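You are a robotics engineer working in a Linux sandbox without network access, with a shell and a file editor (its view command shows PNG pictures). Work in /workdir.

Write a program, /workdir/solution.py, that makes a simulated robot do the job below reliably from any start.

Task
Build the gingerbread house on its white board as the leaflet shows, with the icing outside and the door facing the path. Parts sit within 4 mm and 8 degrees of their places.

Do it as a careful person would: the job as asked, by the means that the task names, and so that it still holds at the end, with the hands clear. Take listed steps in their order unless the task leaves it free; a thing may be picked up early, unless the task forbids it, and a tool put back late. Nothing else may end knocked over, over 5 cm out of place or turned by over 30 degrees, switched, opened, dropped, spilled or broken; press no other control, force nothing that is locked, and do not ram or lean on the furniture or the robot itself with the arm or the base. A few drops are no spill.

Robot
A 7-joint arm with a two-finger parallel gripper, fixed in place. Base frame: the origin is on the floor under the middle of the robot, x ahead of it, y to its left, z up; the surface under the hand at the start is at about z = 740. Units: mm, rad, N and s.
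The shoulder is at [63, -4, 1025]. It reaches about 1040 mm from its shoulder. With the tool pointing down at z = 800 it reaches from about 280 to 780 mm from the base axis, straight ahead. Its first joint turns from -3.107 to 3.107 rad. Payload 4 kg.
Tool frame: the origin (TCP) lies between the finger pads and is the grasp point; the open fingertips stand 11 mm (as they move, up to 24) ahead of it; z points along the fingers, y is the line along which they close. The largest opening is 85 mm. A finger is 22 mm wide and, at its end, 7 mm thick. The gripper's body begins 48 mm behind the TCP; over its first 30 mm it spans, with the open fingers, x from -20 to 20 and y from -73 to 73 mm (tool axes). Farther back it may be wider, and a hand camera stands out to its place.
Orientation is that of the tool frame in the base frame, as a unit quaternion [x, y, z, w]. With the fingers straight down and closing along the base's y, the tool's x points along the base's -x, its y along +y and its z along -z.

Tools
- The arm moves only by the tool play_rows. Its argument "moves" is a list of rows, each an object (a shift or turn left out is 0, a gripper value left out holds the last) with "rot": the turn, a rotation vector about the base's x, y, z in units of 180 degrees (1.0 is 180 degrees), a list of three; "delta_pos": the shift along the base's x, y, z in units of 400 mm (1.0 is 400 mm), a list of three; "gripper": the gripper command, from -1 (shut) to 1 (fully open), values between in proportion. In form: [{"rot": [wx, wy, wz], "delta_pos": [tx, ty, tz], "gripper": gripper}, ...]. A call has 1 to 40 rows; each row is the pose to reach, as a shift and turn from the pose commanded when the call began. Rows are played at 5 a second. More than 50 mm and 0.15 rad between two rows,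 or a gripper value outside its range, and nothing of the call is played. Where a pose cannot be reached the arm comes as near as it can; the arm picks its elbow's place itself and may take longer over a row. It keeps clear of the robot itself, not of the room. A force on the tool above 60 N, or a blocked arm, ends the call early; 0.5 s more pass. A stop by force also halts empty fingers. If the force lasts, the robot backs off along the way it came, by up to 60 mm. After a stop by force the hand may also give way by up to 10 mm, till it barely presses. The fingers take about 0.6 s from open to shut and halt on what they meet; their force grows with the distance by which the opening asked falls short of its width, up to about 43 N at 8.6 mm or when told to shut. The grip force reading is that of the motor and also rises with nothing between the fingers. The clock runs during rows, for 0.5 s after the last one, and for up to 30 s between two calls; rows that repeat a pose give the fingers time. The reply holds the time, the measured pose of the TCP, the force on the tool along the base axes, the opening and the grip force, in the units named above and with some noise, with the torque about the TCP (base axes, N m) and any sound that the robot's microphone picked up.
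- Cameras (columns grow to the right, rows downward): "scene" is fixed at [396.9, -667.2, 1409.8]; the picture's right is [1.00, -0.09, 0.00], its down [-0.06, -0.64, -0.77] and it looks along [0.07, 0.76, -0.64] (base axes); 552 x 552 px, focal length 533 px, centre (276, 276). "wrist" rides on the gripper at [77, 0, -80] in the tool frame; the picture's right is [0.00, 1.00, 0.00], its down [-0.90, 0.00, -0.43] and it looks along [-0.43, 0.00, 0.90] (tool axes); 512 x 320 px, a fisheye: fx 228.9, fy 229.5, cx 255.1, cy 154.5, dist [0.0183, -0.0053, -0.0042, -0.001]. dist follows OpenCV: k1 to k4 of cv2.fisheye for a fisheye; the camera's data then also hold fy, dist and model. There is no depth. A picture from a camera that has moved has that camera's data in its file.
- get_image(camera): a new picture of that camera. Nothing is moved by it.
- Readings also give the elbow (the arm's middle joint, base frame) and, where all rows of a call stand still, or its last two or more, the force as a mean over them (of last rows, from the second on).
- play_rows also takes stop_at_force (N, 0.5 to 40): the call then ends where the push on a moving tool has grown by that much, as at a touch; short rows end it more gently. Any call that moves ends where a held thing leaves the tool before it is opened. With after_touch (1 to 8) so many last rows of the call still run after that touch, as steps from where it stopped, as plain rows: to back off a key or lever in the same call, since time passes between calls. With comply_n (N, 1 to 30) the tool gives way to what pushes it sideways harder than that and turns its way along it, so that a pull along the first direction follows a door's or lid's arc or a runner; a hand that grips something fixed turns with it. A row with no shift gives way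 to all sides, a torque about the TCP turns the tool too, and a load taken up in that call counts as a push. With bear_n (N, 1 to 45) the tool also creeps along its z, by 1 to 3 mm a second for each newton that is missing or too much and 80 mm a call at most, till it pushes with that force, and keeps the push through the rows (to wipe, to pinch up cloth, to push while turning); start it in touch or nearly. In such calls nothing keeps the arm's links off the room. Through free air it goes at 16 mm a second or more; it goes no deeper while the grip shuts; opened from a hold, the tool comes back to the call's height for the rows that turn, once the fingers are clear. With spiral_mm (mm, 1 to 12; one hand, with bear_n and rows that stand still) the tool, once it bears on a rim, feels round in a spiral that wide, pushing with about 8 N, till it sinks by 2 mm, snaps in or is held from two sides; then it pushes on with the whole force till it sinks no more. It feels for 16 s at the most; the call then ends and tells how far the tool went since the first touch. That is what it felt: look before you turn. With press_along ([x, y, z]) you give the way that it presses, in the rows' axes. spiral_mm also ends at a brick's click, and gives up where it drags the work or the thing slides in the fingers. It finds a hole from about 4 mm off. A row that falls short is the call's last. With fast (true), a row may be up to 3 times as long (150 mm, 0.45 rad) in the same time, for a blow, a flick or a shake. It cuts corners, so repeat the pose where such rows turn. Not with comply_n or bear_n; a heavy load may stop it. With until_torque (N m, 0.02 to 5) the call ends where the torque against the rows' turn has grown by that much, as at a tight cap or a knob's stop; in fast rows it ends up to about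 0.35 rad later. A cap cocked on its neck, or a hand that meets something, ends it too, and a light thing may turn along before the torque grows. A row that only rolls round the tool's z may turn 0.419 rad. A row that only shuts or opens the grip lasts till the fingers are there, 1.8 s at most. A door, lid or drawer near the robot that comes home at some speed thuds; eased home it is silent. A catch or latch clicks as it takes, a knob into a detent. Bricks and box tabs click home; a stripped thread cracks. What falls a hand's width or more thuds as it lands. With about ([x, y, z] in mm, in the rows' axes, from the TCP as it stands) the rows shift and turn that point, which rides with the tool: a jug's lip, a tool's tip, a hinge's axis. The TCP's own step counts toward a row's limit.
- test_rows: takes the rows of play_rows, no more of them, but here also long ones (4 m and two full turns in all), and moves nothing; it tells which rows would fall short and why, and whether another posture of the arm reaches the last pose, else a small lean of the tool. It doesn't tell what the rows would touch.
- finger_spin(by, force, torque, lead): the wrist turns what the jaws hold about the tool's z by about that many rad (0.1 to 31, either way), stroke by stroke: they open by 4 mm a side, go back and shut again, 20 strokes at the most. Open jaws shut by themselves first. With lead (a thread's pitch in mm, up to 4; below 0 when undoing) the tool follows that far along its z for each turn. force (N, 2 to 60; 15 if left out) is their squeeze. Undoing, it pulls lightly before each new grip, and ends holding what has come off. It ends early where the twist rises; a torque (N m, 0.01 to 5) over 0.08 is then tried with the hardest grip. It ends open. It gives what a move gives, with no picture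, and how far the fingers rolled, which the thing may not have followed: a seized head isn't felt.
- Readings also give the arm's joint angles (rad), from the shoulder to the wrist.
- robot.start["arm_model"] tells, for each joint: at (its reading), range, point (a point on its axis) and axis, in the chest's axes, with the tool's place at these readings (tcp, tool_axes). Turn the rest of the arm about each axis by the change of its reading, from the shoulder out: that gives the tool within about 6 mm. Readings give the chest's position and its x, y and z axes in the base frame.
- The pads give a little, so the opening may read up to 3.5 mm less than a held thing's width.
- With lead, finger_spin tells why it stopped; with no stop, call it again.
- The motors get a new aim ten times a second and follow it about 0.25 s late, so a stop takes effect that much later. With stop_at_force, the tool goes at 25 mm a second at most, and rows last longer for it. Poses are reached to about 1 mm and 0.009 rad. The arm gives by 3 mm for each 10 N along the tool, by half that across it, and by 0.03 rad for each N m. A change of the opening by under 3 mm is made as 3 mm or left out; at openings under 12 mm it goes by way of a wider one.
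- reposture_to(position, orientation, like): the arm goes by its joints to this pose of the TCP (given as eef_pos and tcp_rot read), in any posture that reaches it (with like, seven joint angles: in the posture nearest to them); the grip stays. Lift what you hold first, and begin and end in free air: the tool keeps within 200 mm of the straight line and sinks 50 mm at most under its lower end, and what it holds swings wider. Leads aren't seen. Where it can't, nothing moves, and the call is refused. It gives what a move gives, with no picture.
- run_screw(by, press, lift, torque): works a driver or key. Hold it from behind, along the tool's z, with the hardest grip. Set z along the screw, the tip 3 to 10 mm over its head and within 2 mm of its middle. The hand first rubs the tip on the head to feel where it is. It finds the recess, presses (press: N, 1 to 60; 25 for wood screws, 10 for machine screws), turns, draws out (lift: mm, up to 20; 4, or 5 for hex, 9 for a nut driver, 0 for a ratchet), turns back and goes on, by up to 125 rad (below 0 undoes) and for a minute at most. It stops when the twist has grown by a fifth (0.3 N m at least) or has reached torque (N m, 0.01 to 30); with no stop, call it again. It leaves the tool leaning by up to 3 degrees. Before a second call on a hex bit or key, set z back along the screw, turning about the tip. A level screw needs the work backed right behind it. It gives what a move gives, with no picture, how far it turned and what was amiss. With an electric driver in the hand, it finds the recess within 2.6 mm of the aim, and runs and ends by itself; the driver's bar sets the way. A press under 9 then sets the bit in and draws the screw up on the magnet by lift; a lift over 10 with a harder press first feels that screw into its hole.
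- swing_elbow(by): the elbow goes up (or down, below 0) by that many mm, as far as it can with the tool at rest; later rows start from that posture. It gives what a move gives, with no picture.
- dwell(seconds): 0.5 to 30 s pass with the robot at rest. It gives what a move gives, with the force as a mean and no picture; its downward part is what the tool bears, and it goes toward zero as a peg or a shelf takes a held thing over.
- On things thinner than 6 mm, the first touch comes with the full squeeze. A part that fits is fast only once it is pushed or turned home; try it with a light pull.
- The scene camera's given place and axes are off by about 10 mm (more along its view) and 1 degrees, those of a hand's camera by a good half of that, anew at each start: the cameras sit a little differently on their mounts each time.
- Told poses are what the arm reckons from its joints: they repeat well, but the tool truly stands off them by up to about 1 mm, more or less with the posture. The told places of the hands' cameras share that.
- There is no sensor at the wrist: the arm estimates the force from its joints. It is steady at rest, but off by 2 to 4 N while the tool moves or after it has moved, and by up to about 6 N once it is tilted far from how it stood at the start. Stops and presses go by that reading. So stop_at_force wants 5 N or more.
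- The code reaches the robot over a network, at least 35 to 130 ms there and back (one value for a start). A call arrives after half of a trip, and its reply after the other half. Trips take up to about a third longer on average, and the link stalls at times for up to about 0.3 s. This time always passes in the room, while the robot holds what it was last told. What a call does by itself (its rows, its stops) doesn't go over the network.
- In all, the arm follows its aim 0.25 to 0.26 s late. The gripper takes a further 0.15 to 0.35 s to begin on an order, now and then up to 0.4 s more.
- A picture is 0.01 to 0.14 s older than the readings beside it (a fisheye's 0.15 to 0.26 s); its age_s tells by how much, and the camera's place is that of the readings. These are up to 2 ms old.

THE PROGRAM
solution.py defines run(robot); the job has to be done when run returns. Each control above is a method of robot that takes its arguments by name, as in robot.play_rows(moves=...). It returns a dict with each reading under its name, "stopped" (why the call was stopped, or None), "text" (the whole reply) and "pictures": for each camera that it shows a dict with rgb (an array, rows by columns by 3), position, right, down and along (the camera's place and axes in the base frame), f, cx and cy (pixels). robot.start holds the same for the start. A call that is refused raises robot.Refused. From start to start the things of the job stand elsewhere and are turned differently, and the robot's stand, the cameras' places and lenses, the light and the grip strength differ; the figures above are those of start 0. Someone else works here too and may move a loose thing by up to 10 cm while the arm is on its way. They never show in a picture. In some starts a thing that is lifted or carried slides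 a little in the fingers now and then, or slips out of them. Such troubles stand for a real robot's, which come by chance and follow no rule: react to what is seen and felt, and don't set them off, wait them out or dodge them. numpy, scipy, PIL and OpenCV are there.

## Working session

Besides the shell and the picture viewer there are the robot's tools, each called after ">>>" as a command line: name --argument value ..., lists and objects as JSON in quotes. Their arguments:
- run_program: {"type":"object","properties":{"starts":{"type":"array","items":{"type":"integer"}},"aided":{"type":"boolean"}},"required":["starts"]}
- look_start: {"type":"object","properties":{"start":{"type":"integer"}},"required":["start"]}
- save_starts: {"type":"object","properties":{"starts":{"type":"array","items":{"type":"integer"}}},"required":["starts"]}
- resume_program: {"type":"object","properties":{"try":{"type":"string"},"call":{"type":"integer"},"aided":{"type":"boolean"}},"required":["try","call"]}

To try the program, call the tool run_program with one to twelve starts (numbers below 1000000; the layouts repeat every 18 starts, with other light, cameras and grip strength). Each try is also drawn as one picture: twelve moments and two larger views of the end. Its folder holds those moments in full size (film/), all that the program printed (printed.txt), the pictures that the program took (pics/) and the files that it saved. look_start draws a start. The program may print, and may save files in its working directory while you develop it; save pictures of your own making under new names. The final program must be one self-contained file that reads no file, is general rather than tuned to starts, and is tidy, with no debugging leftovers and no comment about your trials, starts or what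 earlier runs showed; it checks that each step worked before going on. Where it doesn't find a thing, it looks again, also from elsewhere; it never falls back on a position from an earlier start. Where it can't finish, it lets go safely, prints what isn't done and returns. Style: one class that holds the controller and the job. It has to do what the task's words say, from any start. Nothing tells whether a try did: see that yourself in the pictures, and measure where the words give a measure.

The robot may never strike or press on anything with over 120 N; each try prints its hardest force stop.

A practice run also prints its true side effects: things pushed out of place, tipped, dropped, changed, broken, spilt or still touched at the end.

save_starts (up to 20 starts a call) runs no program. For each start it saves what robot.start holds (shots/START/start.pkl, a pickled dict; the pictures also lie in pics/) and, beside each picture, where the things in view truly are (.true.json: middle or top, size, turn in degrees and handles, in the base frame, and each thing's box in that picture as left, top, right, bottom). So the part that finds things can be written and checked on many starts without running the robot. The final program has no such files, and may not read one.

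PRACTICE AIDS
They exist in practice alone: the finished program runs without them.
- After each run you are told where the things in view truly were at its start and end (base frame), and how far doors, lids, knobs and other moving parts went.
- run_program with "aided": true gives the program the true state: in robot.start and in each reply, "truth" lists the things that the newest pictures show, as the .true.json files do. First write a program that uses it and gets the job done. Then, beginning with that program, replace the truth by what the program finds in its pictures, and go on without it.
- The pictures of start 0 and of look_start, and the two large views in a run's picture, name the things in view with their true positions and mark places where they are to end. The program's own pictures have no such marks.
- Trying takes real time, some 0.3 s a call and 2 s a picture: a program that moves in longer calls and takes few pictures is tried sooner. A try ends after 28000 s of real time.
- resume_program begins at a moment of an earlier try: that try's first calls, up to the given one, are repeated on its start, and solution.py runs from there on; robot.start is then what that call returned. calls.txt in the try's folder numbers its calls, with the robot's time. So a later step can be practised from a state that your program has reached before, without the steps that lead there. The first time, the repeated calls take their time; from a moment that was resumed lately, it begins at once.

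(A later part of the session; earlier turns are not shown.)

```bash
cd /workdir && sed -n 330,760p ginger.py
```

```text
    maps[..., RED] = ramp(strength, 0.15, 0.4) * ramp(np.abs(hue), 30, 18)
    maps[..., GREEN] = tinted * ramp(hue, 68, 85)
    maps[..., WHITE] = grey * ramp(green, -0.6, -0.2)
    maps[..., BRIGHT] = maps[..., WHITE] * (0.6 + 0.4 * ramp(green, 0.0, 0.12))
    maps[..., DARK] = ramp(cv2.morphologyEx(green, cv2.MORPH_BLACKHAT, np.ones((17, 17))), 0.15, 0.6)
    maps[..., INK] = ramp(green, -0.1, -0.5) * ramp(strength, 0.04, 0.15)
    return maps


def project(picture, points):
    """Pixels of points in the base frame; far outside the picture for those that the lens doesn't see."""
    local = placed(np.linalg.inv(picture.told @ picture.eye.local), points)
    side = np.hypot(local[..., 0], local[..., 1]) + 1e-9
    angle = np.arctan2(side, local[..., 2])
    if picture.dist is None:
        radius = np.tan(np.minimum(angle, 1.4))
    else:
        radius = np.where(angle > 1.3, 9, angle * np.polyval(picture.dist, angle ** 2))
    return local[..., :2] * (radius / side)[..., None] * picture.focal + picture.centre


def sight(picture, pixels):
    """The camera's place and the rays through some pixels, in the base frame."""
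    flat = (pixels - picture.centre) / picture.focal
    radius = np.linalg.norm(flat, axis=1)
    angle = np.arctan(radius)
    for _ in range(0 if picture.dist is None else 4):
        angle = radius / np.polyval(picture.dist, np.minimum(angle, 1.4) ** 2)
    frame = picture.told @ picture.eye.local
    return frame[:3, 3], np.c_[unit(flat) * np.sin(angle)[:, None], np.cos(angle)] @ frame[:3, :3].T


def in_view(picture, pixels, border=3):
    inside = ((pixels >= border) & (pixels <= np.array(picture.rgb.shape[1::-1]) - 1 - border)).all(-1)
    return inside & (picture.dist is None or np.linalg.norm(pixels - picture.centre, axis=-1) < 243)


def sampled(image, pixels):
    """An image's values at a table of pixels."""
    return cv2.remap(image, pixels.astype(np.float32), None, cv2.INTER_CUBIC, borderMode=cv2.BORDER_REPLICATE)


def near(first, second, distance, angle):
    change = offset(first, second)
    return np.linalg.norm(change[:3]) < distance and np.linalg.norm(change[3:]) < np.radians(angle)


DOWN = pose(pitch=180)
CAMERA = pose(77, 0, -80, roll=-25.48, yaw=90)
ROOF = pose(z=111.15, roll=40) @ pose(y=-44.05)

# The leaflet's steps: the part, its places on the board, and the side step that keeps it off its neighbours.
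STEPS = [("window gable", [pose(0, 71.3, yaw=180)], 0),
         ("wall", [pose(51.4, 17.7, yaw=90), pose(-51.4, 17.7, yaw=-90)], 5),
         ("door gable", [pose(0, -35.4)], 6),
         ("roof", [pose(0, 18, yaw=90) @ ROOF, pose(0, 18, yaw=-90) @ ROOF], 0),
         ("chimney", [pose(0, 18, 94.7)], 0),
         ("tree", [pose(98.6, -54.7), pose(-98.6, -54.7)], 0),
         ("stick", [pose(35.9, -79.7, -10), pose(-35.9, -79.7, -10)], 0)]

# How each kind of part is handled, in mm and degrees.
# pivots: grasp points (x, z, price); yaws: ways of gripping; turns: ways of sitting in its place;
# gap, grip: the opening before and while it is held; depth: of the fingertips beyond the grasp point;
# foot: how deep it goes in; hover: how high the hand waits over it; spare: how far it may slide in the fingers;
# play, slack: spreads of its pose in a slot and in the fingers; upsets: wrong poses that it can rest in.
PLATE = dict(yaws=(0, 180), turns=(0,), width=7, gap=26, grip=0, depth=12, foot=10, hover=45, spare=12,
             play=[0.4, 0.4, 0.2, 0.8, 0.2, 0.3], slack=[0.7, 0.3, 0.3, 0.3, 0.5, 0.3],
             upsets=[pose(roll=6.8), pose(roll=-6.8)])
KINDS = {
    "window gable": dict(PLATE, pivots=[(0, 90, 0)]),
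    "door gable": dict(PLATE, pivots=[(0, 90, 0)]),
    "wall": dict(PLATE, gap=22, hover=40,
                 pivots=[(0, 50, 0), (0, 59, 10), (22, 57, 14), (-22, 57, 14), (33, 57, 20), (-33, 57, 20)]),
    "tree": dict(PLATE, pivots=[(0, 46, 0)]),
    "roof": dict(pivots=[(0, 19.5, 0)], yaws=range(0, 360, 30), turns=(0,), width=18.4, gap=44, grip=13.5, depth=10,
                 foot=12, hover=35, spare=4, play=[0.8, 0.8, 0.5, 1, 0.5, 0.5], slack=[1.5, 1.5, 1.5, 3, 3, 4],
                 upsets=[pose(z=6)]),
    "chimney": dict(pivots=[(0, 48, 0)], yaws=(0, 90, 180, 270), turns=(0, 180), width=19, gap=44, grip=0, depth=10,
                    foot=24, hover=35, spare=6, play=[1, 1.5, 0.5, 2, 2, 3], slack=[1, 0.5, 0.3, 1, 1, 1],
                    upsets=[pose(z=9), pose(z=18)]),
    "stick": dict(pivots=[(0, 61.5, 0)], yaws=range(0, 360, 30), turns=range(0, 360, 30), width=17, gap=40, grip=13,
                  depth=9, foot=10, hover=35, spare=4, play=[0.4, 0.4, 0.2, 1.5, 1.5, 0],
                  slack=[0.4, 0.4, 0.3, 0.4, 0.4, 0],
                  upsets=[pose(roll=6.5, yaw=yaw) @ pose(yaw=-yaw) for yaw in range(0, 360, 60)])}


class HouseBuilder:
    """Keeps a model of the table up to date from pictures, and moves the parts to their places."""

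    def __init__(self, robot):
        self.robot = robot
        self.hand = SimpleNamespace(name="hand", parent=None, local=None)
        self.pinch = SimpleNamespace(name="pinch", number=None, local=np.eye(4))
        self.eyes = {name: SimpleNamespace(name=name, local=np.eye(4), white=None) for name in ("scene", "wrist")}
        self.bias, self.opening, self.picture = np.zeros(3), 85.0, None
        self.things, self.origins, self.hand_shapes = [], {}, {}
        self.note(robot.start)
        self.board = self.add("board", board_shape(), BRIGHT, height=20, shifted=False)
        self.rack = self.add("rack", rack_shape(85), WOOD, height=16, shifted=False)
        self.tray = self.add("tray", rack_shape(90), WOOD, height=16)
        self.leaflet = self.add("leaflet", leaflet_shape(), WHITE, height=0)
        self.add("window gable", gable_shape(False), GINGER, self.rack, pose(0, 120))
        self.add("door gable", gable_shape(True), GINGER, self.rack, pose(0, 60))
        for y in (-60, 0):
            self.add("wall", wall_shape(), GINGER, self.rack, pose(0, y))
        for x in (-42, 42):
            self.add("tree", tree_shape(), GINGER, self.rack, pose(x, -120))
        self.roofs = [self.add("roof", roof_shape(), GINGER, height=16) for _ in range(2)]
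        self.chimney = self.add("chimney", chimney_shape(), GINGER, height=0)
        for x in (-60, 60):
            self.add("stick", stick_shape(), RED, self.tray, pose(x, 125, -10))
        self.parts = [thing for thing in self.things if thing.name in KINDS]

    # The model of the table

    def add(self, name, body, colour, parent=None, seat=None, **traits):
        """A thing's pose is local to its parent. A part has a seat there, and an anchor from which it is fitted."""
        thing = SimpleNamespace(name=name, number=len(self.things), shape=body, colour=colour, parent=parent,
                                local=seat, seat=seat, anchor=seat, **traits, **KINDS.get(name, {}))
        self.things.append(thing)
        return thing

    def where(self, thing, picture=None):
        """A thing's pose in the base frame, now or at the time of a picture; None if it isn't known."""
        if thing is None:
            return np.eye(4)
        if thing is self.hand and picture is not None:
            return picture.tool @ np.diag([1, 1 - self.pinch.local[1, 3] / 100, 1, 1])
        frame = self.where(thing.parent, picture)
        return None if frame is None or thing.local is None else frame @ thing.local

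    def settle(self, part, holder, seat):
        """Notes that a part rests at a seat of a holder, or of the table."""
        if holder is not self.board and part.name in ("roof", "chimney"):
            holder, seat = None, self.where(holder) @ seat
        part.parent, part.local, part.seat, part.anchor = holder, seat, seat, seat

    def misplaced(self, part):
        change = offset(part.seat, part.anchor)
        return change[2] > 3.5 or np.linalg.norm(change[3:5]) > np.radians(3)

    def family(self, thing):
        return [thing] + [kin for other in self.things if other.parent is thing for kin in self.family(other)]

    def held(self):
        return next((part for part in self.parts if part.parent is self.hand), None)

    def hand_at(self, gap, fingers_only=False):
        key = int(round(gap)), fingers_only
        if key not in self.hand_shapes:
            self.hand_shapes[key] = hand_shape(*key)
        return self.hand_shapes[key]

    def obstacles(self, *left_out):
        return np.vstack([np.zeros((0, 3))] + [
            placed(self.where(thing), thing.shape.cloud) for thing in self.things
            if self.where(thing) is not None and thing.parent is not self.hand and thing not in left_out])

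    def bodies(self, tool, gap, load):
        return [(self.hand_at(gap), tool)] + ([(load.shape, tool @ load.local)] if load else [])

    def underside(self, tool, gap, load):
        return min(placed(frame, body.corners)[:, 2].min() for body, frame in self.bodies(tool, gap, load))

    def room(self, tool, points, gap, load=None):
        """The least distance of the hand, and of a part that it holds, from the table and the points."""
        return min(self.underside(tool, gap, load) - TABLE,
                   *(gap_to(body, placed(np.linalg.inv(frame), points)) for body, frame in self.bodies(tool, gap, load)))

    # Seeing

    def look(self, camera="wrist"):
        return self.develop(camera, self.robot.get_image(camera=camera)["pictures"][camera])

    def develop(self, camera, data):
        told = pose(*data["position"])
        told[:3, :3] = Rotation.from_matrix(np.array([data["right"], data["down"], data["along"]]).T).as_matrix()
        if camera == "wrist":
            tool = told @ np.linalg.inv(CAMERA)
            self.bias += 0.4 * (tool - self.hand.local)[:3, 3]
            self.hand.local = tool
        picture = SimpleNamespace(
            eye=self.eyes[camera], told=told, tool=self.hand.local, gap=self.reply["finger_gap"],
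            rgb=np.asarray(data["rgb"], np.float32), centre=np.array([data["cx"], data["cy"]]),
            focal=np.array([data["f"], data.get("fy", data["f"])]),
            dist=np.r_[np.array(data["dist"])[::-1], 1] if "dist" in data else None)
        if picture.eye.white is None:
            pixels = project(picture, np.array(box(np.arange(380, 760, 8), np.arange(-300, 440, 8), [TABLE])))
            colours = sampled(picture.rgb, pixels[in_view(picture, pixels)][None])[0]
            picture.eye.white = np.median(colours[colours[:, 2] >= np.median(colours[:, 2])], axis=0)
        picture.rgb = picture.rgb / picture.eye.white
        picture.maps = likenesses(picture.rgb)
        return picture

    def expect(self, picture, pixels, only=None):
        """What some pixels should show: distance, colour, surface normal and the thing's number."""
        origin, rays = sight(picture, pixels)
        distance = (TABLE - origin[2]) / np.minimum(rays[:, 2], -1e-3)
        colour, owner = np.full(len(rays), PLAIN), np.full(len(rays), -1)
        normal = np.tile([0.0, 0.0, 1.0], (len(rays), 1))
        bodies = [(thing.number, thing.shape, self.where(thing, picture)) for thing in only or self.things]
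        if only is None:
            bodies.append((-1, self.hand_at(picture.gap, picture.eye.name == "wrist"), picture.tool))
        for number, body, frame in bodies:
            if frame is not None:
                inverse = np.linalg.inv(frame)
                hit = cast(body, placed(inverse, origin), rays @ inverse[:3, :3].T)
                nearer = hit[0] < distance
                distance[nearer], colour[nearer], owner[nearer] = hit[0][nearer], hit[1][nearer], number
                normal[nearer] = hit[2][nearer] @ frame[:3, :3].T
        return SimpleNamespace(distance=distance, colour=colour, normal=normal, owner=owner,
                               points=origin + rays * distance[:, None])

    def marks(self, picture, things, reach):
        """Dots on the things' visible edges and icing lines, each with the picture's answer across it."""
        dots, owners, icing = [], [], []
        for thing in things:
            frame, own = self.where(thing, picture), np.vstack([thing.shape.edges, thing.shape.icing])
            dots.append(np.c_[placed(frame, own[:, :3]), own[:, 3:] @ frame[:3, :3].T])
            owners += [thing.number] * len(own)
            icing += [False] * len(thing.shape.edges) + [True] * len(thing.shape.icing)
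        dots, owners, icing = np.vstack(dots), np.array(owners), np.array(icing)
        pixels = project(picture, dots[:, :3])
        dots, owners, icing, pixels = (a[in_view(picture, pixels, 5)] for a in (dots, owners, icing, pixels))
        along = (project(picture, dots[:, :3] + dots[:, 3:] * 0.01) - pixels) / 0.01
        across = unit(along)[:, ::-1] * [1, -1]
        rays = dots[:, :3] - (picture.told @ picture.eye.local)[:3, 3]
        distance = np.linalg.norm(rays, axis=1)
        grain = distance / picture.focal[0]
        seen = self.expect(picture, np.vstack([pixels + across * s for s in (-1.3, -0.02, 0.02, 1.3)]))
        depth, colour, normal = (np.array(np.split(a, 4)) for a in (seen.distance, seen.colour, seen.normal))
        same = colour[:-1] == colour[1:]
        even = same & ((normal[:-1] * normal[1:]).sum(2) > 0.85)
        border, crease = same[0] & ~same[1] & same[2], even[0] & same[1] & ~even[1] & even[2] & ~icing
        facing = np.abs((normal[1] * unit(rays)).sum(1)) > 0.3
        keep = np.flatnonzero(
            (np.abs(depth[1:3] - distance).min(0) < np.where(icing, 3, 1)) & (colour != HIDDEN).all(0)
            & (np.linalg.norm(along, axis=1) * grain > 0.25) & np.where(icing, facing, border | crease))
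        if not len(keep):
            return None
        faint = (np.isin(colour[1:3], (WHITE, PLAIN, BRIGHT)).all(0) & ~icing
                 & ((colour[1:3] == WHITE).any(0) | crease))
        points, owners, icing, pixels, across, grain, crease, faint = (
            a[keep] for a in (dots[:, :3], owners, icing, pixels, across, grain, crease, faint))
        steps = np.arange(-reach - 3, reach + 3.01, 0.5)
        line = pixels[:, None] + across[:, None] * steps[:, None]
        profile = sum(sampled(picture.rgb, line + across[:, None, ::-1] * [s, -s]) for s in (-0.8, 0, 0.8)) / 3
        slope = gaussian_filter1d(profile, 1.4, axis=1, order=1) * 2
        contrast = unit(TINTS[colour[2, keep]] - TINTS[colour[1, keep]])
        answer = np.where(crease[:, None], np.linalg.norm(slope, axis=2), (slope * contrast[:, None]).sum(2))
        halves = np.clip(2.4 / grain, 2, 6).astype(int)
        for half in set(halves[icing]):
            lines = icing & (halves == half)
            rise = gaussian_filter1d(profile[lines, :, 2], half / 2, order=1) * 2
            answer[lines] = np.sqrt(np.roll(rise, half, 1).clip(0) * np.roll(-rise, -half, 1).clip(0))
        answer = (answer.clip(0) * in_view(picture, line, 1))[:, 4:-4]
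        before, top, after = answer[:, :-2], answer[:, 1:-1], answer[:, 2:]
        peak = (top > before) & (top >= after) & (top > 0.015)
        return SimpleNamespace(
            picture=picture, points=points, owners=owners, pixels=pixels, across=across, icing=icing,
            trust=np.where(faint, 0.15, np.where(crease, 0.3, 1.0)), leeway=np.maximum(1, 0.6 / grain),
            spot=steps[5:-5] + 0.25 * (before - after) / np.where(peak, before - 2 * top + after, -1),
            merit=peak * top ** 3 / (top ** 2 + 0.04 ** 2) / (answer.max(1, keepdims=True) + 1e-9))

    def levers(self, marks, item):
        """How far each mark moves across itself, in pixels, for a step in each freedom of a thing or camera."""
        pull = np.stack([((project(marks.picture, marks.points + 0.01 * axis) - marks.pixels) * marks.across).sum(1)
                         for axis in np.eye(3)], 1) / 0.01
        if item is self.pinch:
            frame = marks.picture.tool
            sign = (marks.owners == self.held().number) * ((frame[:3, 3] - marks.points) @ frame[:3, 1]) / 100
        elif item.name in self.eyes:
            frame, sign = marks.picture.told @ item.local, np.full(len(pull), -1.0 * (marks.picture.eye is item))
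        else:
            frame = self.where(item, marks.picture)
            sign = 1.0 * np.isin(marks.owners, [kin.number for kin in self.family(item)])
        turn = np.cross(marks.points - frame[:3, 3], pull)
        return np.c_[pull @ frame[:3, :3], turn @ frame[:3, :3]] * sign[:, None]

    def fit(self, pictures, free, reaches=(6, 3, 2)):
        """Moves things and cameras till their edges meet those in the pictures.

        Each entry of free is a thing or camera with the spreads of its six freedoms, in mm and degrees.
        Returns, for each, the share of its marks that was met; 0 where too few are in view.
        """
        spreads = np.concatenate([np.r_[spread[:3], np.radians(spread[3:])] for _, spread in free]) + 1e-6
        origins = [item.local for item, _ in free]
        numbers = {kin.number for item, _ in free
                   for kin in (self.things if item.name in self.eyes else self.family(item))}
        things = [thing for thing in self.things if thing.number in numbers and self.where(thing) is not None]
        for reach in reaches:
            found = [marks for marks in (self.marks(picture, things, reach) for picture in pictures) if marks]
            if not found:
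                return [0.0] * len(free)
            levers = np.block([[self.levers(marks, item) for item, _ in free] for marks in found]) * spreads
            spot, merit, trust, leeway = (np.concatenate([getattr(marks, key) for marks in found])
                                          for key in ("spot", "merit", "trust", "leeway"))
            drift = np.concatenate([offset(origin, item.local) for origin, (item, _) in zip(origins, free)]) / spreads
            change = np.zeros(len(spreads))
            for width in np.geomspace(reach * 0.7, max(0.45, reach / 6), 10):
                share = merit * np.exp(-0.5 * ((spot - (levers @ change)[:, None]) / width) ** 2)
                share /= share.sum(1, keepdims=True) + 0.15
                weight = share.sum(1) * trust / max(width, 0.6) ** 2
                aim = (share * spot).sum(1) / (share.sum(1) + 1e-9)
                change = np.linalg.solve(levers.T @ (levers * weight[:, None]) + np.eye(len(spreads)),
                                         levers.T @ (weight * aim) - drift)
            for (item, _), step in zip(free, (change * spreads).reshape(-1, 6)):
                item.local = item.local @ nudge(step)
        met = (merit * (np.abs(spot - (levers @ change)[:, None]) < leeway[:, None])).max(1) > 0.2
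        return [met @ (trust * own) / max(trust @ own, 15) for own in levers.reshape(len(met), -1, 6).any(2).T]

    def probe(self, picture, thing, alone):
        """Points that should show the thing's colours, or lie just beside it, with their colours and weights."""
        family = self.family(thing)
        points = np.vstack([placed(self.where(kin, picture), kin.shape.probes[::1 if kin is thing else 3])
                            for kin in family])
        pixels = project(picture, points)
        seen = self.expect(picture, pixels, family if alone else None)
        own = np.isin(seen.owner, [kin.number for kin in family])
        beside = ~own & (seen.colour != thing.colour) & (thing.colour != WHITE)
        keep = (own | beside) & (seen.colour != HIDDEN) & (alone | in_view(picture, pixels))
        points, colours = np.where(own[:, None], seen.points, points)[keep], np.where(own, seen.colour, PLAIN)[keep]
        weights = np.bincount(colours, minlength=1)[colours] ** -0.5
        return points, colours, weights / (weights.sum() + 1e-9)

    def colour_maps(self, picture, thing):
        maps = picture.maps.copy()
        maps[..., PLAIN] = (1 - maps[..., thing.colour]) * (0.5 + 0.5 * maps[..., [WHITE, WOOD]].max(2))
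        return maps

    def likeness(self, picture, thing):
        """How well the picture's colours bear out where the thing is thought to be, from 0 to 1."""
        points, colours, weights = self.probe(picture, thing, False)
        column, row = project(picture, points).round().astype(int).T
        return self.colour_maps(picture, thing)[row, column, colours] @ weights * min((colours != PLAIN).sum() / 40, 1)

    def unexplained(self, picture, thing):
        """Colour maps in which to look for a thing, with what the other things account for toned down."""
        before, thing.local = thing.local, None
        maps = self.colour_maps(picture, thing)
        grid = np.stack(np.meshgrid(np.arange(0, maps.shape[1], 2.0), np.arange(0, maps.shape[0], 2.0)), -1)
        known = self.expect(picture, grid.reshape(-1, 2)).colour.reshape(grid.shape[:2])
        known = np.where(in_view(picture, grid, 0), known, HIDDEN).repeat(2, 0).repeat(2, 1)
        for colour in (GINGER, RED, INK, WOOD):
            taken = np.isin(known, (GINGER, RED, INK, WOOD) if colour == INK else (colour, INK))
            maps[cv2.dilate(taken.astype(np.uint8), np.ones((3, 3))) > 0, colour] *= 0.3
        maps[known == HIDDEN] = 0.35
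        thing.local = before
        return maps

    def candidates(self, picture, maps, thing, rest, centre, span, count):
        """The poses, within a span of a centre, at which the thing best fits the picture's colours."""
        cell = np.clip(thing.shape.radius / 35, 2.5, 4)
        inner = (np.array(span) / cell).astype(int)
        border = int((thing.shape.radius + np.linalg.norm(thing.shape.centre) + 20) / cell)
        xs, ys = (centre[k] + cell * np.arange(-inner[k] - border, inner[k] + border + 1) for k in (0, 1))
        pixels, layers, found, apart = {}, {}, [], max(12, thing.shape.radius / 6)
        yaws = (-130, -50) if thing is self.leaflet else (0, 360)
        for yaw in np.arange(*yaws, min(np.degrees(11 / thing.shape.radius), 15)):
            thing.local = pose(centre[0], centre[1], yaw=yaw) @ rest
            score = np.zeros(2 * inner + 1, np.float32)
            for point, colour, weight in zip(*self.probe(picture, thing, True)):
                storey = round((point[2] - rest[2, 3]) / (2 * cell))
                if storey not in pixels:
                    plane = np.stack(np.broadcast_arrays(xs[:, None], ys, rest[2, 3] + storey * 2 * cell), -1)
                    pixels[storey] = project(picture, plane).astype(np.float32)
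                if (storey, colour) not in layers:
                    layers[storey, colour] = cv2.GaussianBlur(cv2.remap(
                        maps[..., colour], pixels[storey], None, cv2.INTER_LINEAR, borderValue=0.35), (0, 0), 0.6)
                i, j = np.clip(((point[:2] - centre[:2]) / cell).round().astype(int) + border, 0, 2 * border)
                score += np.float32(weight) * layers[storey, colour][i:i + score.shape[0], j:j + score.shape[1]]
            for _ in range(3):
                i, j = np.unravel_index(score.argmax(), score.shape)
                found.append((score[i, j], pose(xs[i + border], ys[j + border], yaw=yaw) @ rest))
                score[max(i - 8, 0):i + 9, max(j - 8, 0):j + 9] = 0
        best = []
        for _, frame in sorted(found, key=lambda entry: -entry[0]):
            changes = (offset(frame, other) for other in best)
            if len(best) < count and all(np.linalg.norm(c[:3]) > apart or np.linalg.norm(c[3:]) > 0.4 for c in changes):
                best.append(frame)
        return best

    def spread(self, thing):
        """How far a loose thing may be from where it is thought to be."""
        return [8, 8, 4, 3, 3, 5] if thing.name == "roof" else [8, 8, 0.05 if thing.name == "chimney" else 1, 0.1, 0.1, 5]

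    def support(self, picture, part, motion):
        """The share of a part's marks that the picture bears out, of those that would show a motion of it."""
        marks = self.marks(picture, [part], 2)
        if marks is None:
            return np.nan
        weight = marks.trust * np.minimum((self.levers(marks, part) @ motion / 3) ** 2, 1)
        met = (marks.merit * np.exp(-0.5 * (marks.spot / marks.leeway[:, None] / 0.8) ** 2)).max(1)
        return met @ weight / (weight.sum() + 0.5) if weight.sum() > 1 else np.nan

    def choose(self, picture, part, others, free, motion, enough=0.6):
        """Fits a part from its anchor, or from one of some other poses if the picture clearly speaks for that."""
        trials, before = [], [item.local for item, _ in free]
        for start in [part.anchor] + others:
            for (item, _), local in zip(free, before):
                item.local = start if item is part else local
            self.fit([picture], free, (7, 4, 2) if part.name == "roof" else (5, 3, 2))
            trials.append((self.support(picture, part, motion), [item.local for item, _ in free]))
            if not trials[0][0] < enough:
                break
        best = max(trials, key=lambda trial: np.nan_to_num(trial[0]))
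        moved = best[0] > 0.42 and best[0] > trials[0][0] + 0.2
        for (item, _), local in zip(free, (best if moved else trials[0])[1]):
            item.local = local
        self.say("choose", part, [trial[0] for trial in trials], moved, offset(part.anchor, part.local))
        if moved:
            part.anchor = part.local

    def review(self, picture, part):
        """Finds how a part stands in its seat: it may lean, or not be right down."""
        others = [part.seat @ upset for upset in [np.eye(4)] + part.upsets]
        self.choose(picture, part, others, [(part, part.play)], offset(np.eye(4), part.upsets[0]))

    def present(self, picture, part):
        self.review(picture, part)
        share, likeness = self.fit([picture], [(part, [0] * 6)], (2,))[0], self.likeness(picture, part)
        self.say("present", part, share, likeness, offset(part.seat, part.local))
        part.local = part.anchor
        return share + likeness > 1

    def track(self, picture, thing, reaches=(8, 4, 2)):
        """Refines the pose of a loose thing and its parts; if the picture doesn't show it there, says so."""
        family = self.family(thing)
        before = [(kin.local, kin.anchor) for kin in family]
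        share = self.fit([picture], [(thing, self.spread(thing))], reaches)[0]
        for part in family[1:] if share > 0.3 else []:
```

```bash
cd /workdir && sed -n 760,1400p ginger.py
```

```text
        for part in family[1:] if share > 0.3 else []:
            anchor = part.anchor
            if self.misplaced(part) or self.support(picture, part, offset(np.eye(4), part.upsets[0])) < 0.35:
                self.review(picture, part)
            part.local = part.anchor
            if part.anchor is not anchor:
                share = self.fit([picture], [(thing, self.spread(thing))], (4, 2))[0]
        likeness = self.likeness(picture, thing)
        self.say("track", thing, share, likeness, offset(before[0][0], thing.local))
        if share > 0.5 and likeness > 0.35 and share + likeness > 1.05:
            return True
        for kin, poses in zip(family, before):
            kin.local, kin.anchor = poses
        return False

    def check_hold(self, picture, part):
        """Finds how a part lies in the fingers, in which it may have slid; tells whether it is still there."""
        if self.reply["finger_gap"] < part.width - 3.3:
            self.say("dropped", part)
            part.parent = part.local = None
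            return False
        fall = unit(-picture.tool[2, :3] * [1, 0, 1])
        slides = [pose(*fall * length) @ part.anchor for length in (3, 6, 9, 12, 16, 20, 24, 28)]
        slack = np.array(part.slack)
        if part.lifted:
            slack[:3] = np.hypot(slack[:3] / 2, 1.5 * fall @ part.anchor[:3, :3])
        self.pinch.local = pose(y=0.33 * max(self.reply["gripper_force"], 0) ** (2 / 3))
        self.choose(picture, part, slides * part.lifted, [(part, slack), (self.pinch, [0, 1, 0, 0, 0, 0])],
                    offset(part.anchor, slides[1]))
        return True

    def check(self, loose):
        """Takes a picture; tells whether a held part is still held, and a loose thing still in its place."""
        self.picture, part = self.look(), self.held()
        return ((part is None or self.check_hold(self.picture, part))
                and (loose is None or self.track(self.picture, loose)))

    def search(self, picture, thing, centre, span, rise=1):
        """Looks for a loose thing in a picture, and puts it at the best place if that is sure."""
        before, trials, maps = thing.local, [], self.unexplained(picture, thing)
        for frame in self.candidates(picture, maps, thing, pose(z=TABLE + thing.height), centre, span, 6):
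            thing.local, spread = frame, self.spread(thing)
            spread[2] = max(spread[2], rise)
            share = self.fit([picture], [(thing, spread)], (7, 4, 2))[0]
            points, colours, weights = self.probe(picture, thing, True)
            column, row = np.clip(project(picture, points).round().astype(int), 0, np.array(maps.shape[1::-1]) - 1).T
            likeness = np.where(in_view(picture, project(picture, points)), maps[row, column, colours], 0.35) @ weights
            trials.append((share, likeness, thing.local))
        share, likeness, frame = max(trials, key=lambda trial: trial[0] + trial[1])
        self.say("search", thing, share, likeness, frame)
        sure = min(share - SURE.get(thing.name, 0.6), likeness - 0.45) > max(0.6 - likeness, 0)
        thing.local = frame if sure else before
        return sure

    def say(self, *words):
        pass

    def viewpoint(self, spot, height, roll=None):
        """Takes the wrist camera to where it sees a spot on the table from some height."""
        options, roll = [], self.reply["joint angles"][6] if roll is None else roll
        for yaw, tilt in itertools.product(range(0, 360, 15), (0, -15, -30, 15)):
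            tool = pose(yaw=yaw) @ pose(pitch=tilt) @ DOWN
            camera = tool @ CAMERA
            tool[:3, 3] = np.r_[spot[:2], TABLE] + camera[:3, 2] * height / camera[2, 2] - camera[:3, 3]
            if np.isfinite(strain(tool)) and (self.leaflet.local is not None or tool[0, 3] < 640):
                options.append((strain(tool) + 15 * abs(arm_joints(tool)[6] - roll) + abs(tilt + 10) / 2, tool))
        points = self.obstacles()
        for _, tool in sorted(options, key=lambda option: option[0]):
            if self.room(tool, points, self.reply["finger_gap"], self.held()) > 30:
                return self.travel(tool)
        return False

    def find(self, thing, rise=1):
        """Looks for a loose thing that isn't where it was thought to be: near there first, then all over."""
        stack = [other for other in self.roofs + [self.tray] if other.parent is None and other.local is not None]

        def views():
            if thing.local is not None:
                yield thing.local[:2, 3], 330
            yield from ((np.array(spot), 400) for spot in SURVEY)
            before = thing.local
            if self.search(self.look("scene"), thing, np.array(SURVEY[0]), (350, 550), 12):
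                spot, thing.local = thing.local[:2, 3], before
                yield from ((spot, height) for height in (330, 250))

        for spot, height in views():
            self.viewpoint(spot, height)
            picture = self.look()
            group = [other for other in stack if other is thing or not self.track(picture, other)] if thing in stack else []
            if thing in self.search_all(picture, group or [thing], spot, rise):
                return picture
            if thing.local is not None and self.track(picture, thing):
                return picture
        raise RuntimeError(f"the {thing.name} is nowhere to be seen")

    def search_all(self, picture, things, spot, rise):
        """Looks for things that may have been moved together, and returns those that were found."""
        before = [thing.local for thing in things]
        for thing in things:
            thing.local = None
        found = [thing for thing in things if self.search(picture, thing, spot, (280, 280), rise)]
        for thing, local in zip(things, before):
            if thing.local is None:
                thing.local = local
        return found

    def calibrate(self, overview):
        """Finds how the wrist camera really sits, from views of the board with the hand turned about."""
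        eye = self.eyes["wrist"]
        for _ in range(4):
            pictures, middle = [overview], self.board.local[:2, 3]
            self.board.local = pose(*middle, TABLE + self.board.height,
                                    yaw=np.degrees(np.arctan2(self.board.local[1, 0], self.board.local[0, 0])))
            side = np.sign(self.reply["joint angles"][6])
            for height, roll, shift in ((270, 1.8, (-30, 50)), (230, 0, (-60, 0)), (230, -1.8, (-30, -50))):
                if not self.viewpoint(middle + shift, height, roll * side):
                    continue
                pictures.append(self.look())
                others, self.things = self.things, [self.board]
                self.fit(pictures, [(eye, [5, 5, 8, 0.7, 0.7, 0.7]), (self.board, [10, 10, 0, 0, 0, 3])],
                         (20, 12, 6, 3, 2))
                shares = [self.fit([picture], [(eye, [0] * 6)], (2,))[0] for picture in pictures]
                self.things = others
                self.say("calibrate", eye, shares, eye.local, self.board.local)
                if min(shares) < 0.65:
                    break
            else:
                if len(pictures) > 2:
                    return pictures
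            eye.local = np.eye(4)
            overview = self.find(self.board, 12)
        raise RuntimeError("the wrist camera's views of the board don't agree")

    def survey(self):
        """Finds the board and the leaflet, calibrates the wrist camera, and then finds all the rest."""
        self.develop("wrist", self.robot.start["pictures"]["wrist"])
        self.eyes["wrist"].white = None
        overview = self.find(self.board, 12)
        if not self.search(overview, self.leaflet, np.array([820, 100]), (150, 300), 12):
            self.find(self.leaflet, 12)
        pictures = self.calibrate(overview)
        self.fit(pictures, [(self.leaflet, self.spread(self.leaflet))], (8, 4, 2))
        loose = self.roofs + [self.tray, self.chimney, self.rack]
        for spot in SURVEY[1:]:
            if self.viewpoint(spot, 400):
                pictures.append(self.look())
                for thing in loose:
                    if thing.local is None and (thing is self.rack) == (spot is SURVEY[2]):
                        self.search(pictures[-1], thing, np.array(spot), (330, 260))
        for thing in loose:
            if thing.local is None:
                pictures.append(self.find(thing))
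        eye = self.eyes["wrist"]
        leaflet, self.leaflet.local = self.leaflet.local, None
        shares = self.fit(pictures, [(eye, [2, 2, 2, 0.4, 0.4, 0.4])]
                          + [(thing, self.spread(thing)) for thing in loose + [self.board]], (4, 3, 2))
        self.leaflet.local = leaflet
        self.say("survey", shares, eye.local)

    # Moving

    def note(self, reply):
        self.reply = reply
        self.hand.local = pose(*reply["eef_pos"] + self.bias)
        self.hand.local[:3, :3] = Rotation.from_quat(reply["tcp_rot"]).as_matrix()

    def play(self, poses, **guard):
        """Takes the tool through some poses; tells whether it got to the last one without a stop."""
        for first in range(0, len(poses), 40):
            here, batch = self.hand.local, poses[first:first + 40]
            rows = [{"delta_pos": ((goal[:3, 3] - here[:3, 3]) / 400).tolist(),
                     "rot": (Rotation.from_matrix(goal[:3, :3] @ here[:3, :3].T).as_rotvec() / np.pi).tolist(),
                     "gripper": 2 * self.opening / 85 - 1} for goal in batch]
            self.note(self.robot.play_rows(moves=rows, **guard))
            if self.reply["stopped"] or not near(self.hand.local, batch[-1], 8, 3):
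                self.say("short", self.reply["stopped"], self.reply["force"], offset(self.hand.local, batch[-1]))
                return False
        return True

    def move(self, goal, step=20, **guard):
        return self.play(straight(self.hand.local, goal, step) + [goal], **guard)

    def set_opening(self, opening):
        if opening != self.opening:
            self.opening = opening
            self.play([self.hand.local] * 6)

    def route(self, start, goal):
        """A clear way between two tool poses, high enough for things that get moved: across, and then down."""
        points, gap, load = self.obstacles(), self.reply["finger_gap"], self.held()
        ends = [(tool[:3, 3], self.room(tool, points, gap, load)) for tool in (start, goal)]
        floor = self.obstacles(self.leaflet)[:, 2].max(initial=TABLE) + 10
        if np.linalg.norm((goal - start)[:2, 3]) < 60:
            floor = TABLE

        def clear(poses, margin, growth):
            return all(self.room(tool, points, gap, load)
                       > min([margin] + [room - 2 + growth * np.linalg.norm(tool[:3, 3] - end) for end, room in ends])
                       for tool in poses[::4] + poses)

        def lifts(tool):
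            found = []
            for lifted in [tool] + [raised(tool, height) for height in range(30, 241, 30)]:
                if arm_joints(lifted) is None or (found and not clear(straight(found[-1], lifted, 10), 3, 0)):
                    break
                found.append(lifted)
            return [(30 * k + 4 * max(floor - self.underside(lifted, gap, load), 0), found[:k + 1])
                    for k, lifted in enumerate(found)]

        pairs = sorted(itertools.product(lifts(start), lifts(goal)), key=lambda pair: pair[0][0] + pair[1][0])
        for margin, drawn_in in itertools.product((22, 10), (0, 0.4, 0.8)):
            for (_, up), (_, down) in pairs:
                crossing = [arm_joints(up[-1]), arm_joints(down[-1])]
                if drawn_in:
                    crossing.insert(1, np.mean(crossing, 0) + drawn_in * np.array([0, -0.8, 0, 0.8, 0, 0, 0]))
                if crossing[1][3] < 2.4 and clear(swing(crossing, 3), margin, margin / 100):
                    return [[tool for a, b in zip(leg[:-1], leg[1:]) for tool in straight(a, b, 36)]
                            for leg in (up + up[-1:] + swing(crossing), down[::-1])]
        return None

    def unwind(self):
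        """Brings the arm, well above the table, back into the posture for which the ways are planned."""
        rest = pose(480, 0, 1050, yaw=90 if self.hand.local[1, 0] < 0 else -90) @ DOWN
        self.play(sum(self.route(self.hand.local, rest) or [], []))
        if self.hand.local[2, 3] > 980:
            self.say("unwind", self.hand.local, self.reply["joint angles"])
            self.note(self.robot.reposture_to(
                position=rest[:3, 3].tolist(), orientation=Rotation.from_matrix(rest[:3, :3]).as_quat().tolist(),
                like=arm_joints(rest).tolist()))

    def travel(self, goal, halt=False):
        """Goes to a tool pose, or with halt only as far as the last way down; tells whether it got there."""
        for attempt in range(3):
            if attempt == 2 or (self.reply["joint angles"][5] < 0 and not near(self.hand.local, goal, 200, 30)):
                self.unwind()
            legs = self.route(self.hand.local, goal)
            if legs is None:
                self.say("no route", self.hand.local, goal)
                return False
            way = legs[0] if halt else legs[0] + legs[1]
            if self.play(way + way[-1:] * 2):
                return True
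            if self.reply["stopped"]:
                return False
        return False

    def approach(self, loose, aim):
        """Comes down to a pose beside a loose thing in stages, and follows the thing in a picture at each."""
        for stage in range(4):
            arrived = self.travel(aim(), halt=stage == 0)
            if not self.check(loose) or not arrived:
                return False
            if near(self.hand.local, aim(), 4, 4):
                return True
        return False

    # Planning

    def grasps(self, part):
        """Tool poses in the part's axes, each with its openings and a price for being awkward."""
        for (x, z, price), yaw, tilt in itertools.product(part.pivots, part.yaws, range(-60, 61, 10)):
            extra, price = 0, price + abs(tilt) * 0.5 + tilt ** 2 / 100
            if part.name == "roof":
                z = 9 + 11 * abs(np.sin(np.radians(tilt))) + part.depth * np.cos(np.radians(tilt))
                price += 12 * abs(np.cos(np.radians(yaw))) + 15 * (abs(tilt) > 40)
            if part.name == "chimney" and yaw % 180:
                extra, price = 17, price + 15
            tool = pose(x, 0, z, yaw=yaw) @ pose(pitch=tilt) @ DOWN @ pose(z=part.depth - FINGERTIP)
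            yield SimpleNamespace(tool=tool, gap=part.gap + extra, release=part.width + 11 + extra, price=price)

    def options(self, part, source, targets):
        """The grasps with which the arm can both take a part and set it at one of the targets, the easiest first."""
        found = []
        for grasp in self.grasps(part):
            price = grasp.price + max(strain(source @ pose(z=z) @ grasp.tool) for z in (0, part.hover)) / 2
< truncated lines 276-280 >
...(SimpleNamespace(**dict(vars(grasp), price=total + 1.5 * abs(roll), target=number)))
        return sorted(found, key=lambda grasp: grasp.price)

    def plan(self, part, targets):
        """The easiest such grasp that also keeps the hand off everything else, or None."""
        source, points = self.where(part), self.obstacles(part)
        for grasp in self.options(part, source, targets):
            if all(self.room(frame @ pose(z=z) @ grasp.tool, points, gap) > 5
                   for frame, gap in ((targets[grasp.target], grasp.release), (source, grasp.gap)) for z in (0, 20, 40)):
                return grasp
        return None

    def targets(self, part, holder, seat):
        return [self.where(holder) @ seat @ pose(yaw=turn) for turn in part.turns]

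    def easiest(self, parts, places):
        """The part and place to go on with, such that the other part of its kind has an easy way too."""
        prices = [[getattr(self.plan(part, self.targets(part, self.board, place)), "price", 500) for place in places]
                  for part in parts]
        order = min(itertools.permutations(range(len(parts))),
                    key=lambda order: sum(prices[i][j] for i, j in enumerate(order)))
        first = min(range(len(parts)), key=lambda i: prices[i][order[i]])
        return parts[first], places[order[first]]

    def shifts(self, holder, part, place):
        """Poses of a holder, a little way off and clear of the other things, that bring a part within reach."""
        before, others, found = holder.local, self.obstacles(*self.family(holder)), []
        margin = min(8, gap_to(holder.shape, placed(np.linalg.inv(before), others)) - 1)
        for heading, length, turn in itertools.product(range(90, 271, 30), (20, 40), range(-20, 21, 10)):
            holder.local = pose(*pose(yaw=heading)[:2, 0] * length) @ before @ pose(yaw=turn)
            if all(gap_to(holder.shape, placed(np.linalg.inv(frame), others)) > margin
                   for frame in straight(before, holder.local, 15)):
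                for grasp in self.options(part, self.where(part), self.targets(part, self.board, place))[:1]:
                    found.append((grasp.price + abs(turn) / 2 + length / 5, holder.local))
        holder.local = before
        return [goal for _, goal in sorted(found, key=lambda entry: entry[0])]

    # Handling

    def reach(self, part, grasp):
        """Brings the open fingers round a part; if it wasn't where it was thought to be, finds it anew."""
        self.set_opening(grasp.gap)
        loose = part.parent or part
        if self.approach(loose, lambda: self.where(part) @ pose(z=part.hover) @ grasp.tool):
            if part.parent:
                self.review(self.picture, part)
            tool = self.where(part) @ grasp.tool
            above = self.where(part) @ pose(z=part.hover) @ grasp.tool
            if self.move(above) and self.move(tool, 5, stop_at_force=8) and self.check(loose):
                if near(tool, self.where(part) @ grasp.tool, 3, 4):
                    return True
            self.move(above, 8)
        self.find(loose)
        return False

    def grip(self, part, grasp):
        """Closes the fingers on a part and sets it straight in its seat; tells whether it is in them."""
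        if not self.reach(part, grasp):
            return False
        if part.name == "roof":
            self.set_opening(23)
            frame, self.opening = self.where(part), part.grip
            self.play([frame @ pose(z=1.2 * k) @ grasp.tool for k in range(2, 8)])
            part.local = part.local @ pose(z=offset(frame, self.hand.local @ np.linalg.inv(grasp.tool))[2] - 2)
        self.set_opening(part.grip)
        if part.parent and self.misplaced(part):
            self.move(self.where(part.parent) @ part.seat @ grasp.tool, 1.5, stop_at_force=15)
            part.local = part.seat
        pads = pose(z=FINGERTIP - part.depth)
        error = offset(grasp.tool @ pads, np.linalg.inv(self.where(part)) @ self.hand.local @ pads)
        self.say("gripped", part, self.reply["finger_gap"], self.reply["gripper_force"], error)
        error *= [1, 0, 1, 1, 1, 1] if part.name in ("roof", "stick") else [1, 0, 1, 0, 1, 0]
        part.parent, part.lifted = self.hand, False
        part.local = part.anchor = pads @ np.linalg.inv(grasp.tool @ pads @ nudge(error))
        self.check(None)
        part.anchor, part.lifted = part.local, True
        return part.parent is self.hand

    def take(self, part, grasp, origin):
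        """Lifts a part clear of its origin; one that slides too far in the fingers is set down again."""
        if not self.grip(part, grasp):
            return False
        source = self.where(origin[0]) @ origin[1]
        self.move(pose(*source[:3, 2] * LIFT) @ self.hand.local, 8)
        if part.parent is not self.hand or not self.check(None):
            return False
        if part.name == "roof":
            part.anchor = part.local
        if offset(source, self.where(part))[2] > LIFT - part.spare:
            return True
        if self.sink(part, *origin) or self.put(part, grasp, *origin):
            self.release(part, grasp, *origin)
        return False

    def over(self, part, holder, seat, height, aside=0):
        """The tool pose that has the held part some height short of a seat."""
        return self.where(holder) @ pose(y=-aside) @ seat @ pose(z=height) @ np.linalg.inv(part.local)

    def sink(self, part, holder, seat):
        """Lowers a held part into a seat, and stirs it if it catches on the rim; tells whether it is home."""
        def short():
            return offset(self.where(holder) @ seat, self.where(part))[2]

        for radius in (1, 1.8, None):
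            self.move(self.over(part, holder, seat, -1), 1.5, stop_at_force=9)
            if short() > 2.5:
                self.check(holder)
            if part.parent is not self.hand:
                return False
            self.say("sunk", part, offset(self.where(holder) @ seat, self.where(part)), self.reply["force"])
            if short() < 2.5 or short() > part.foot + 2 or radius is None:
                return short() < (2.5 if radius else 6)
            circle = arc(0, 0, radius, 0, 720, 17, squash=0.7)
            self.play([self.over(part, holder, seat @ pose(x, y), short() - 1 - 0.1 * k)
                       for k, (x, y) in enumerate(circle)], stop_at_force=16)

    def put(self, part, grasp, holder, seat, aside=0):
        """Brings a held part home into a seat; tells whether it is there."""
        for _ in range(4):
            if not self.approach(holder, lambda: self.over(part, holder, seat, part.foot + 25, aside)):
                if part.parent is not self.hand or holder is None:
                    return False
                self.find(holder)
                continue
            if holder is self.board and any(self.misplaced(other) for other in self.family(holder)[1:]
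                                            if part.name in ("wall", "door gable", "roof")):
                return False
            self.move(self.over(part, holder, seat, part.foot + 25), 1.5)
            if self.move(self.over(part, holder, seat, part.foot + 4), 4, stop_at_force=8) and self.check(holder):
                self.say("entry", part, offset(self.where(holder) @ seat, self.where(part)))
                self.move(self.over(part, holder, seat, part.foot + 3), 1.5)
                if self.sink(part, holder, seat):
                    return True
            if part.parent is not self.hand:
                return False
            self.move(self.over(part, holder, seat, part.foot + 25), 8)
        return False

    def release(self, part, grasp, holder, seat):
        """Lets go of a part in its seat, backs off and looks whether it has stayed there."""
        self.settle(part, holder, seat)
        self.set_opening(grasp.release)
        self.move(pose(*self.where(part)[:3, 2] * part.hover) @ self.hand.local, 10)
        if not (self.check(part.parent or part) and (part.parent is None or self.present(self.picture, part))):
            self.recover(part, [(holder, seat)])

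    def recover(self, part, seats):
        """Looks for a part that has left the fingers: in these seats, and then on the table."""
        self.set_opening(max(self.opening, part.gap))
        for holder, seat in seats:
            if holder is not self.board and part.name in ("roof", "chimney"):
                self.settle(part, holder, seat)
                self.find(part)
                return
            self.settle(part, holder, seat)
            if not (self.viewpoint(self.where(part)[:2, 3], 280) and self.check(holder)):
                self.picture = self.find(holder)
            if self.present(self.picture, part):
                return
        part.parent = part.local = None
        raise RuntimeError(f"the {part.name} has fallen")

    def shift(self, holder, part, place):
        """Slides a holder a little, by a part that stands in it, to bring a part or its place within reach."""
        handles = [other for other in self.parts
                   if holder and other.parent is holder and other.name in ("wall", "door gable", "window gable")]
        for goal in self.shifts(holder, part, place) if handles and not holder.shifted else []:
            plans = [(self.plan(handle, [goal @ handle.seat]), handle) for handle in handles]
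            plans = sorted((entry for entry in plans if entry[0]), key=lambda entry: entry[0].price)
            for grasp, handle in plans[:1]:
                self.say("shift", holder, holder.local, goal, handle, grasp.price)
                if self.grip(handle, grasp):
                    way = straight(self.hand.local, goal @ np.linalg.inv(holder.local) @ self.hand.local, 2.5, 1)
                    self.play(way + way[-1:], stop_at_force=25)
                    holder.local, holder.shifted = self.where(handle) @ np.linalg.inv(handle.seat), True
                    self.release(handle, grasp, holder, handle.seat)
                return True
        return False

    def carry(self, part, grasp, holder, seat, aside=0):
        """One try at taking a part to a seat; if that fails, the part is left where it came from."""
        self.say("carry", part, grasp.price, grasp.tool)
        origin = (part.parent, part.seat) if part.parent else (None, part.local)
        if part.name == "roof":
            origin = self.tray, np.linalg.inv(self.tray.local) @ part.local
        seats, self.origins[part.number] = [origin], origin
        if self.take(part, grasp, origin):
            seats.insert(0, (holder, seat @ pose(yaw=part.turns[grasp.target])))
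            for (holder, seat), side_step in zip(seats, (aside, 0)):
                if part.parent is self.hand and self.put(part, grasp, holder, seat, side_step):
                    self.release(part, grasp, holder, seat)
        if part.parent is self.hand:
            raise RuntimeError(f"the {part.name} goes neither into its place nor back")
        if part.local is None:
            self.recover(part, seats)

    def relay(self, part):
        """Moves a part to where its twin came from, to be gripped anew there."""
        for twin in self.family(self.board):
            if twin.name == part.name:
                holder, seat = self.origins[twin.number]
                grasp = self.plan(part, self.targets(part, holder, seat))
                if grasp and not near(self.where(part), self.where(holder) @ seat, 20, 181):
                    self.carry(part, grasp, holder, seat)
                    return True
        return False

    # The job

    def install(self, part, place, aside):
        """One try at taking a part to its place, or at bringing the two within the arm's reach."""
        grasp = self.plan(part, self.targets(part, self.board, place))
        if grasp:
            self.carry(part, grasp, self.board, place, aside)
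        elif not (self.shift(part.parent, part, place) or self.relay(part) or self.shift(self.board, part, place)):
            raise RuntimeError(f"the arm can't take the {part.name} to its place")

    def straighten(self):
        """Sets right the parts on the board that lean or aren't right down."""
        for _ in range(3):
            for part in self.family(self.board)[1:]:
                grasp = self.misplaced(part) and self.plan(part, [self.board.local @ part.seat])
                if grasp:
                    self.say("straighten", part, offset(part.seat, part.anchor), grasp.price)
                    if self.grip(part, grasp):
                        self.release(part, grasp, self.board, part.seat)
                    elif part.local is None:
                        self.recover(part, [(self.board, part.seat)])

    def carry_out(self, name, places, aside):
        """Does one step of the leaflet."""
        for _ in range(6 * len(places)):
            self.straighten()
            kind = [part for part in self.parts if part.name == name]
            taken = [part.seat[:3, 3] for part in kind if part.parent is self.board]
            free = [place for place in places if not any(np.allclose(place[:3, 3], spot) for spot in taken)]
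            if not free:
                return
            self.install(*self.easiest([part for part in kind if part.parent is not self.board], free), aside)
        raise RuntimeError(f"the {name} doesn't get to its place")

    def inspect(self):
        """Looks the house over from above, sets right what isn't, and ends with the hand clear of it."""
        for _ in range(3):
            if not (self.viewpoint(placed(self.board.local, np.array([0, -30, 0])), 300) and self.check(self.board)):
                self.find(self.board)
            if not any(self.misplaced(part) for part in self.parts):
                return
            self.straighten()
        self.move(raised(self.hand.local, 80))

    def let_go(self):
        """Sets a held part down on whatever is under it, and takes the hand up."""
        part = self.held()
        if part:
            self.move(pose(z=TABLE - self.underside(self.hand.local, part.gap, part)) @ self.hand.local, 5,
                      stop_at_force=6)
            self.set_opening(part.gap + 17)
            part.parent = part.local = None
        self.move(raised(self.hand.local, max(1000 - self.hand.local[2, 3], 30)), 15, stop_at_force=15)

    def build(self):
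        try:
            if self.rack.local is None:
                self.survey()
            for step in STEPS:
                self.carry_out(*step)
            self.inspect()
        except (RuntimeError, self.robot.Refused) as reason:
            print(f"Stopped: {reason}.")
            self.let_go()
        left = [part.name for part in self.parts if part.parent is not self.board or self.misplaced(part)]
        print("Not done: " + ", ".join(left) + "." if left else "The house is built.")


def run(robot):
    HouseBuilder(robot).build()
```

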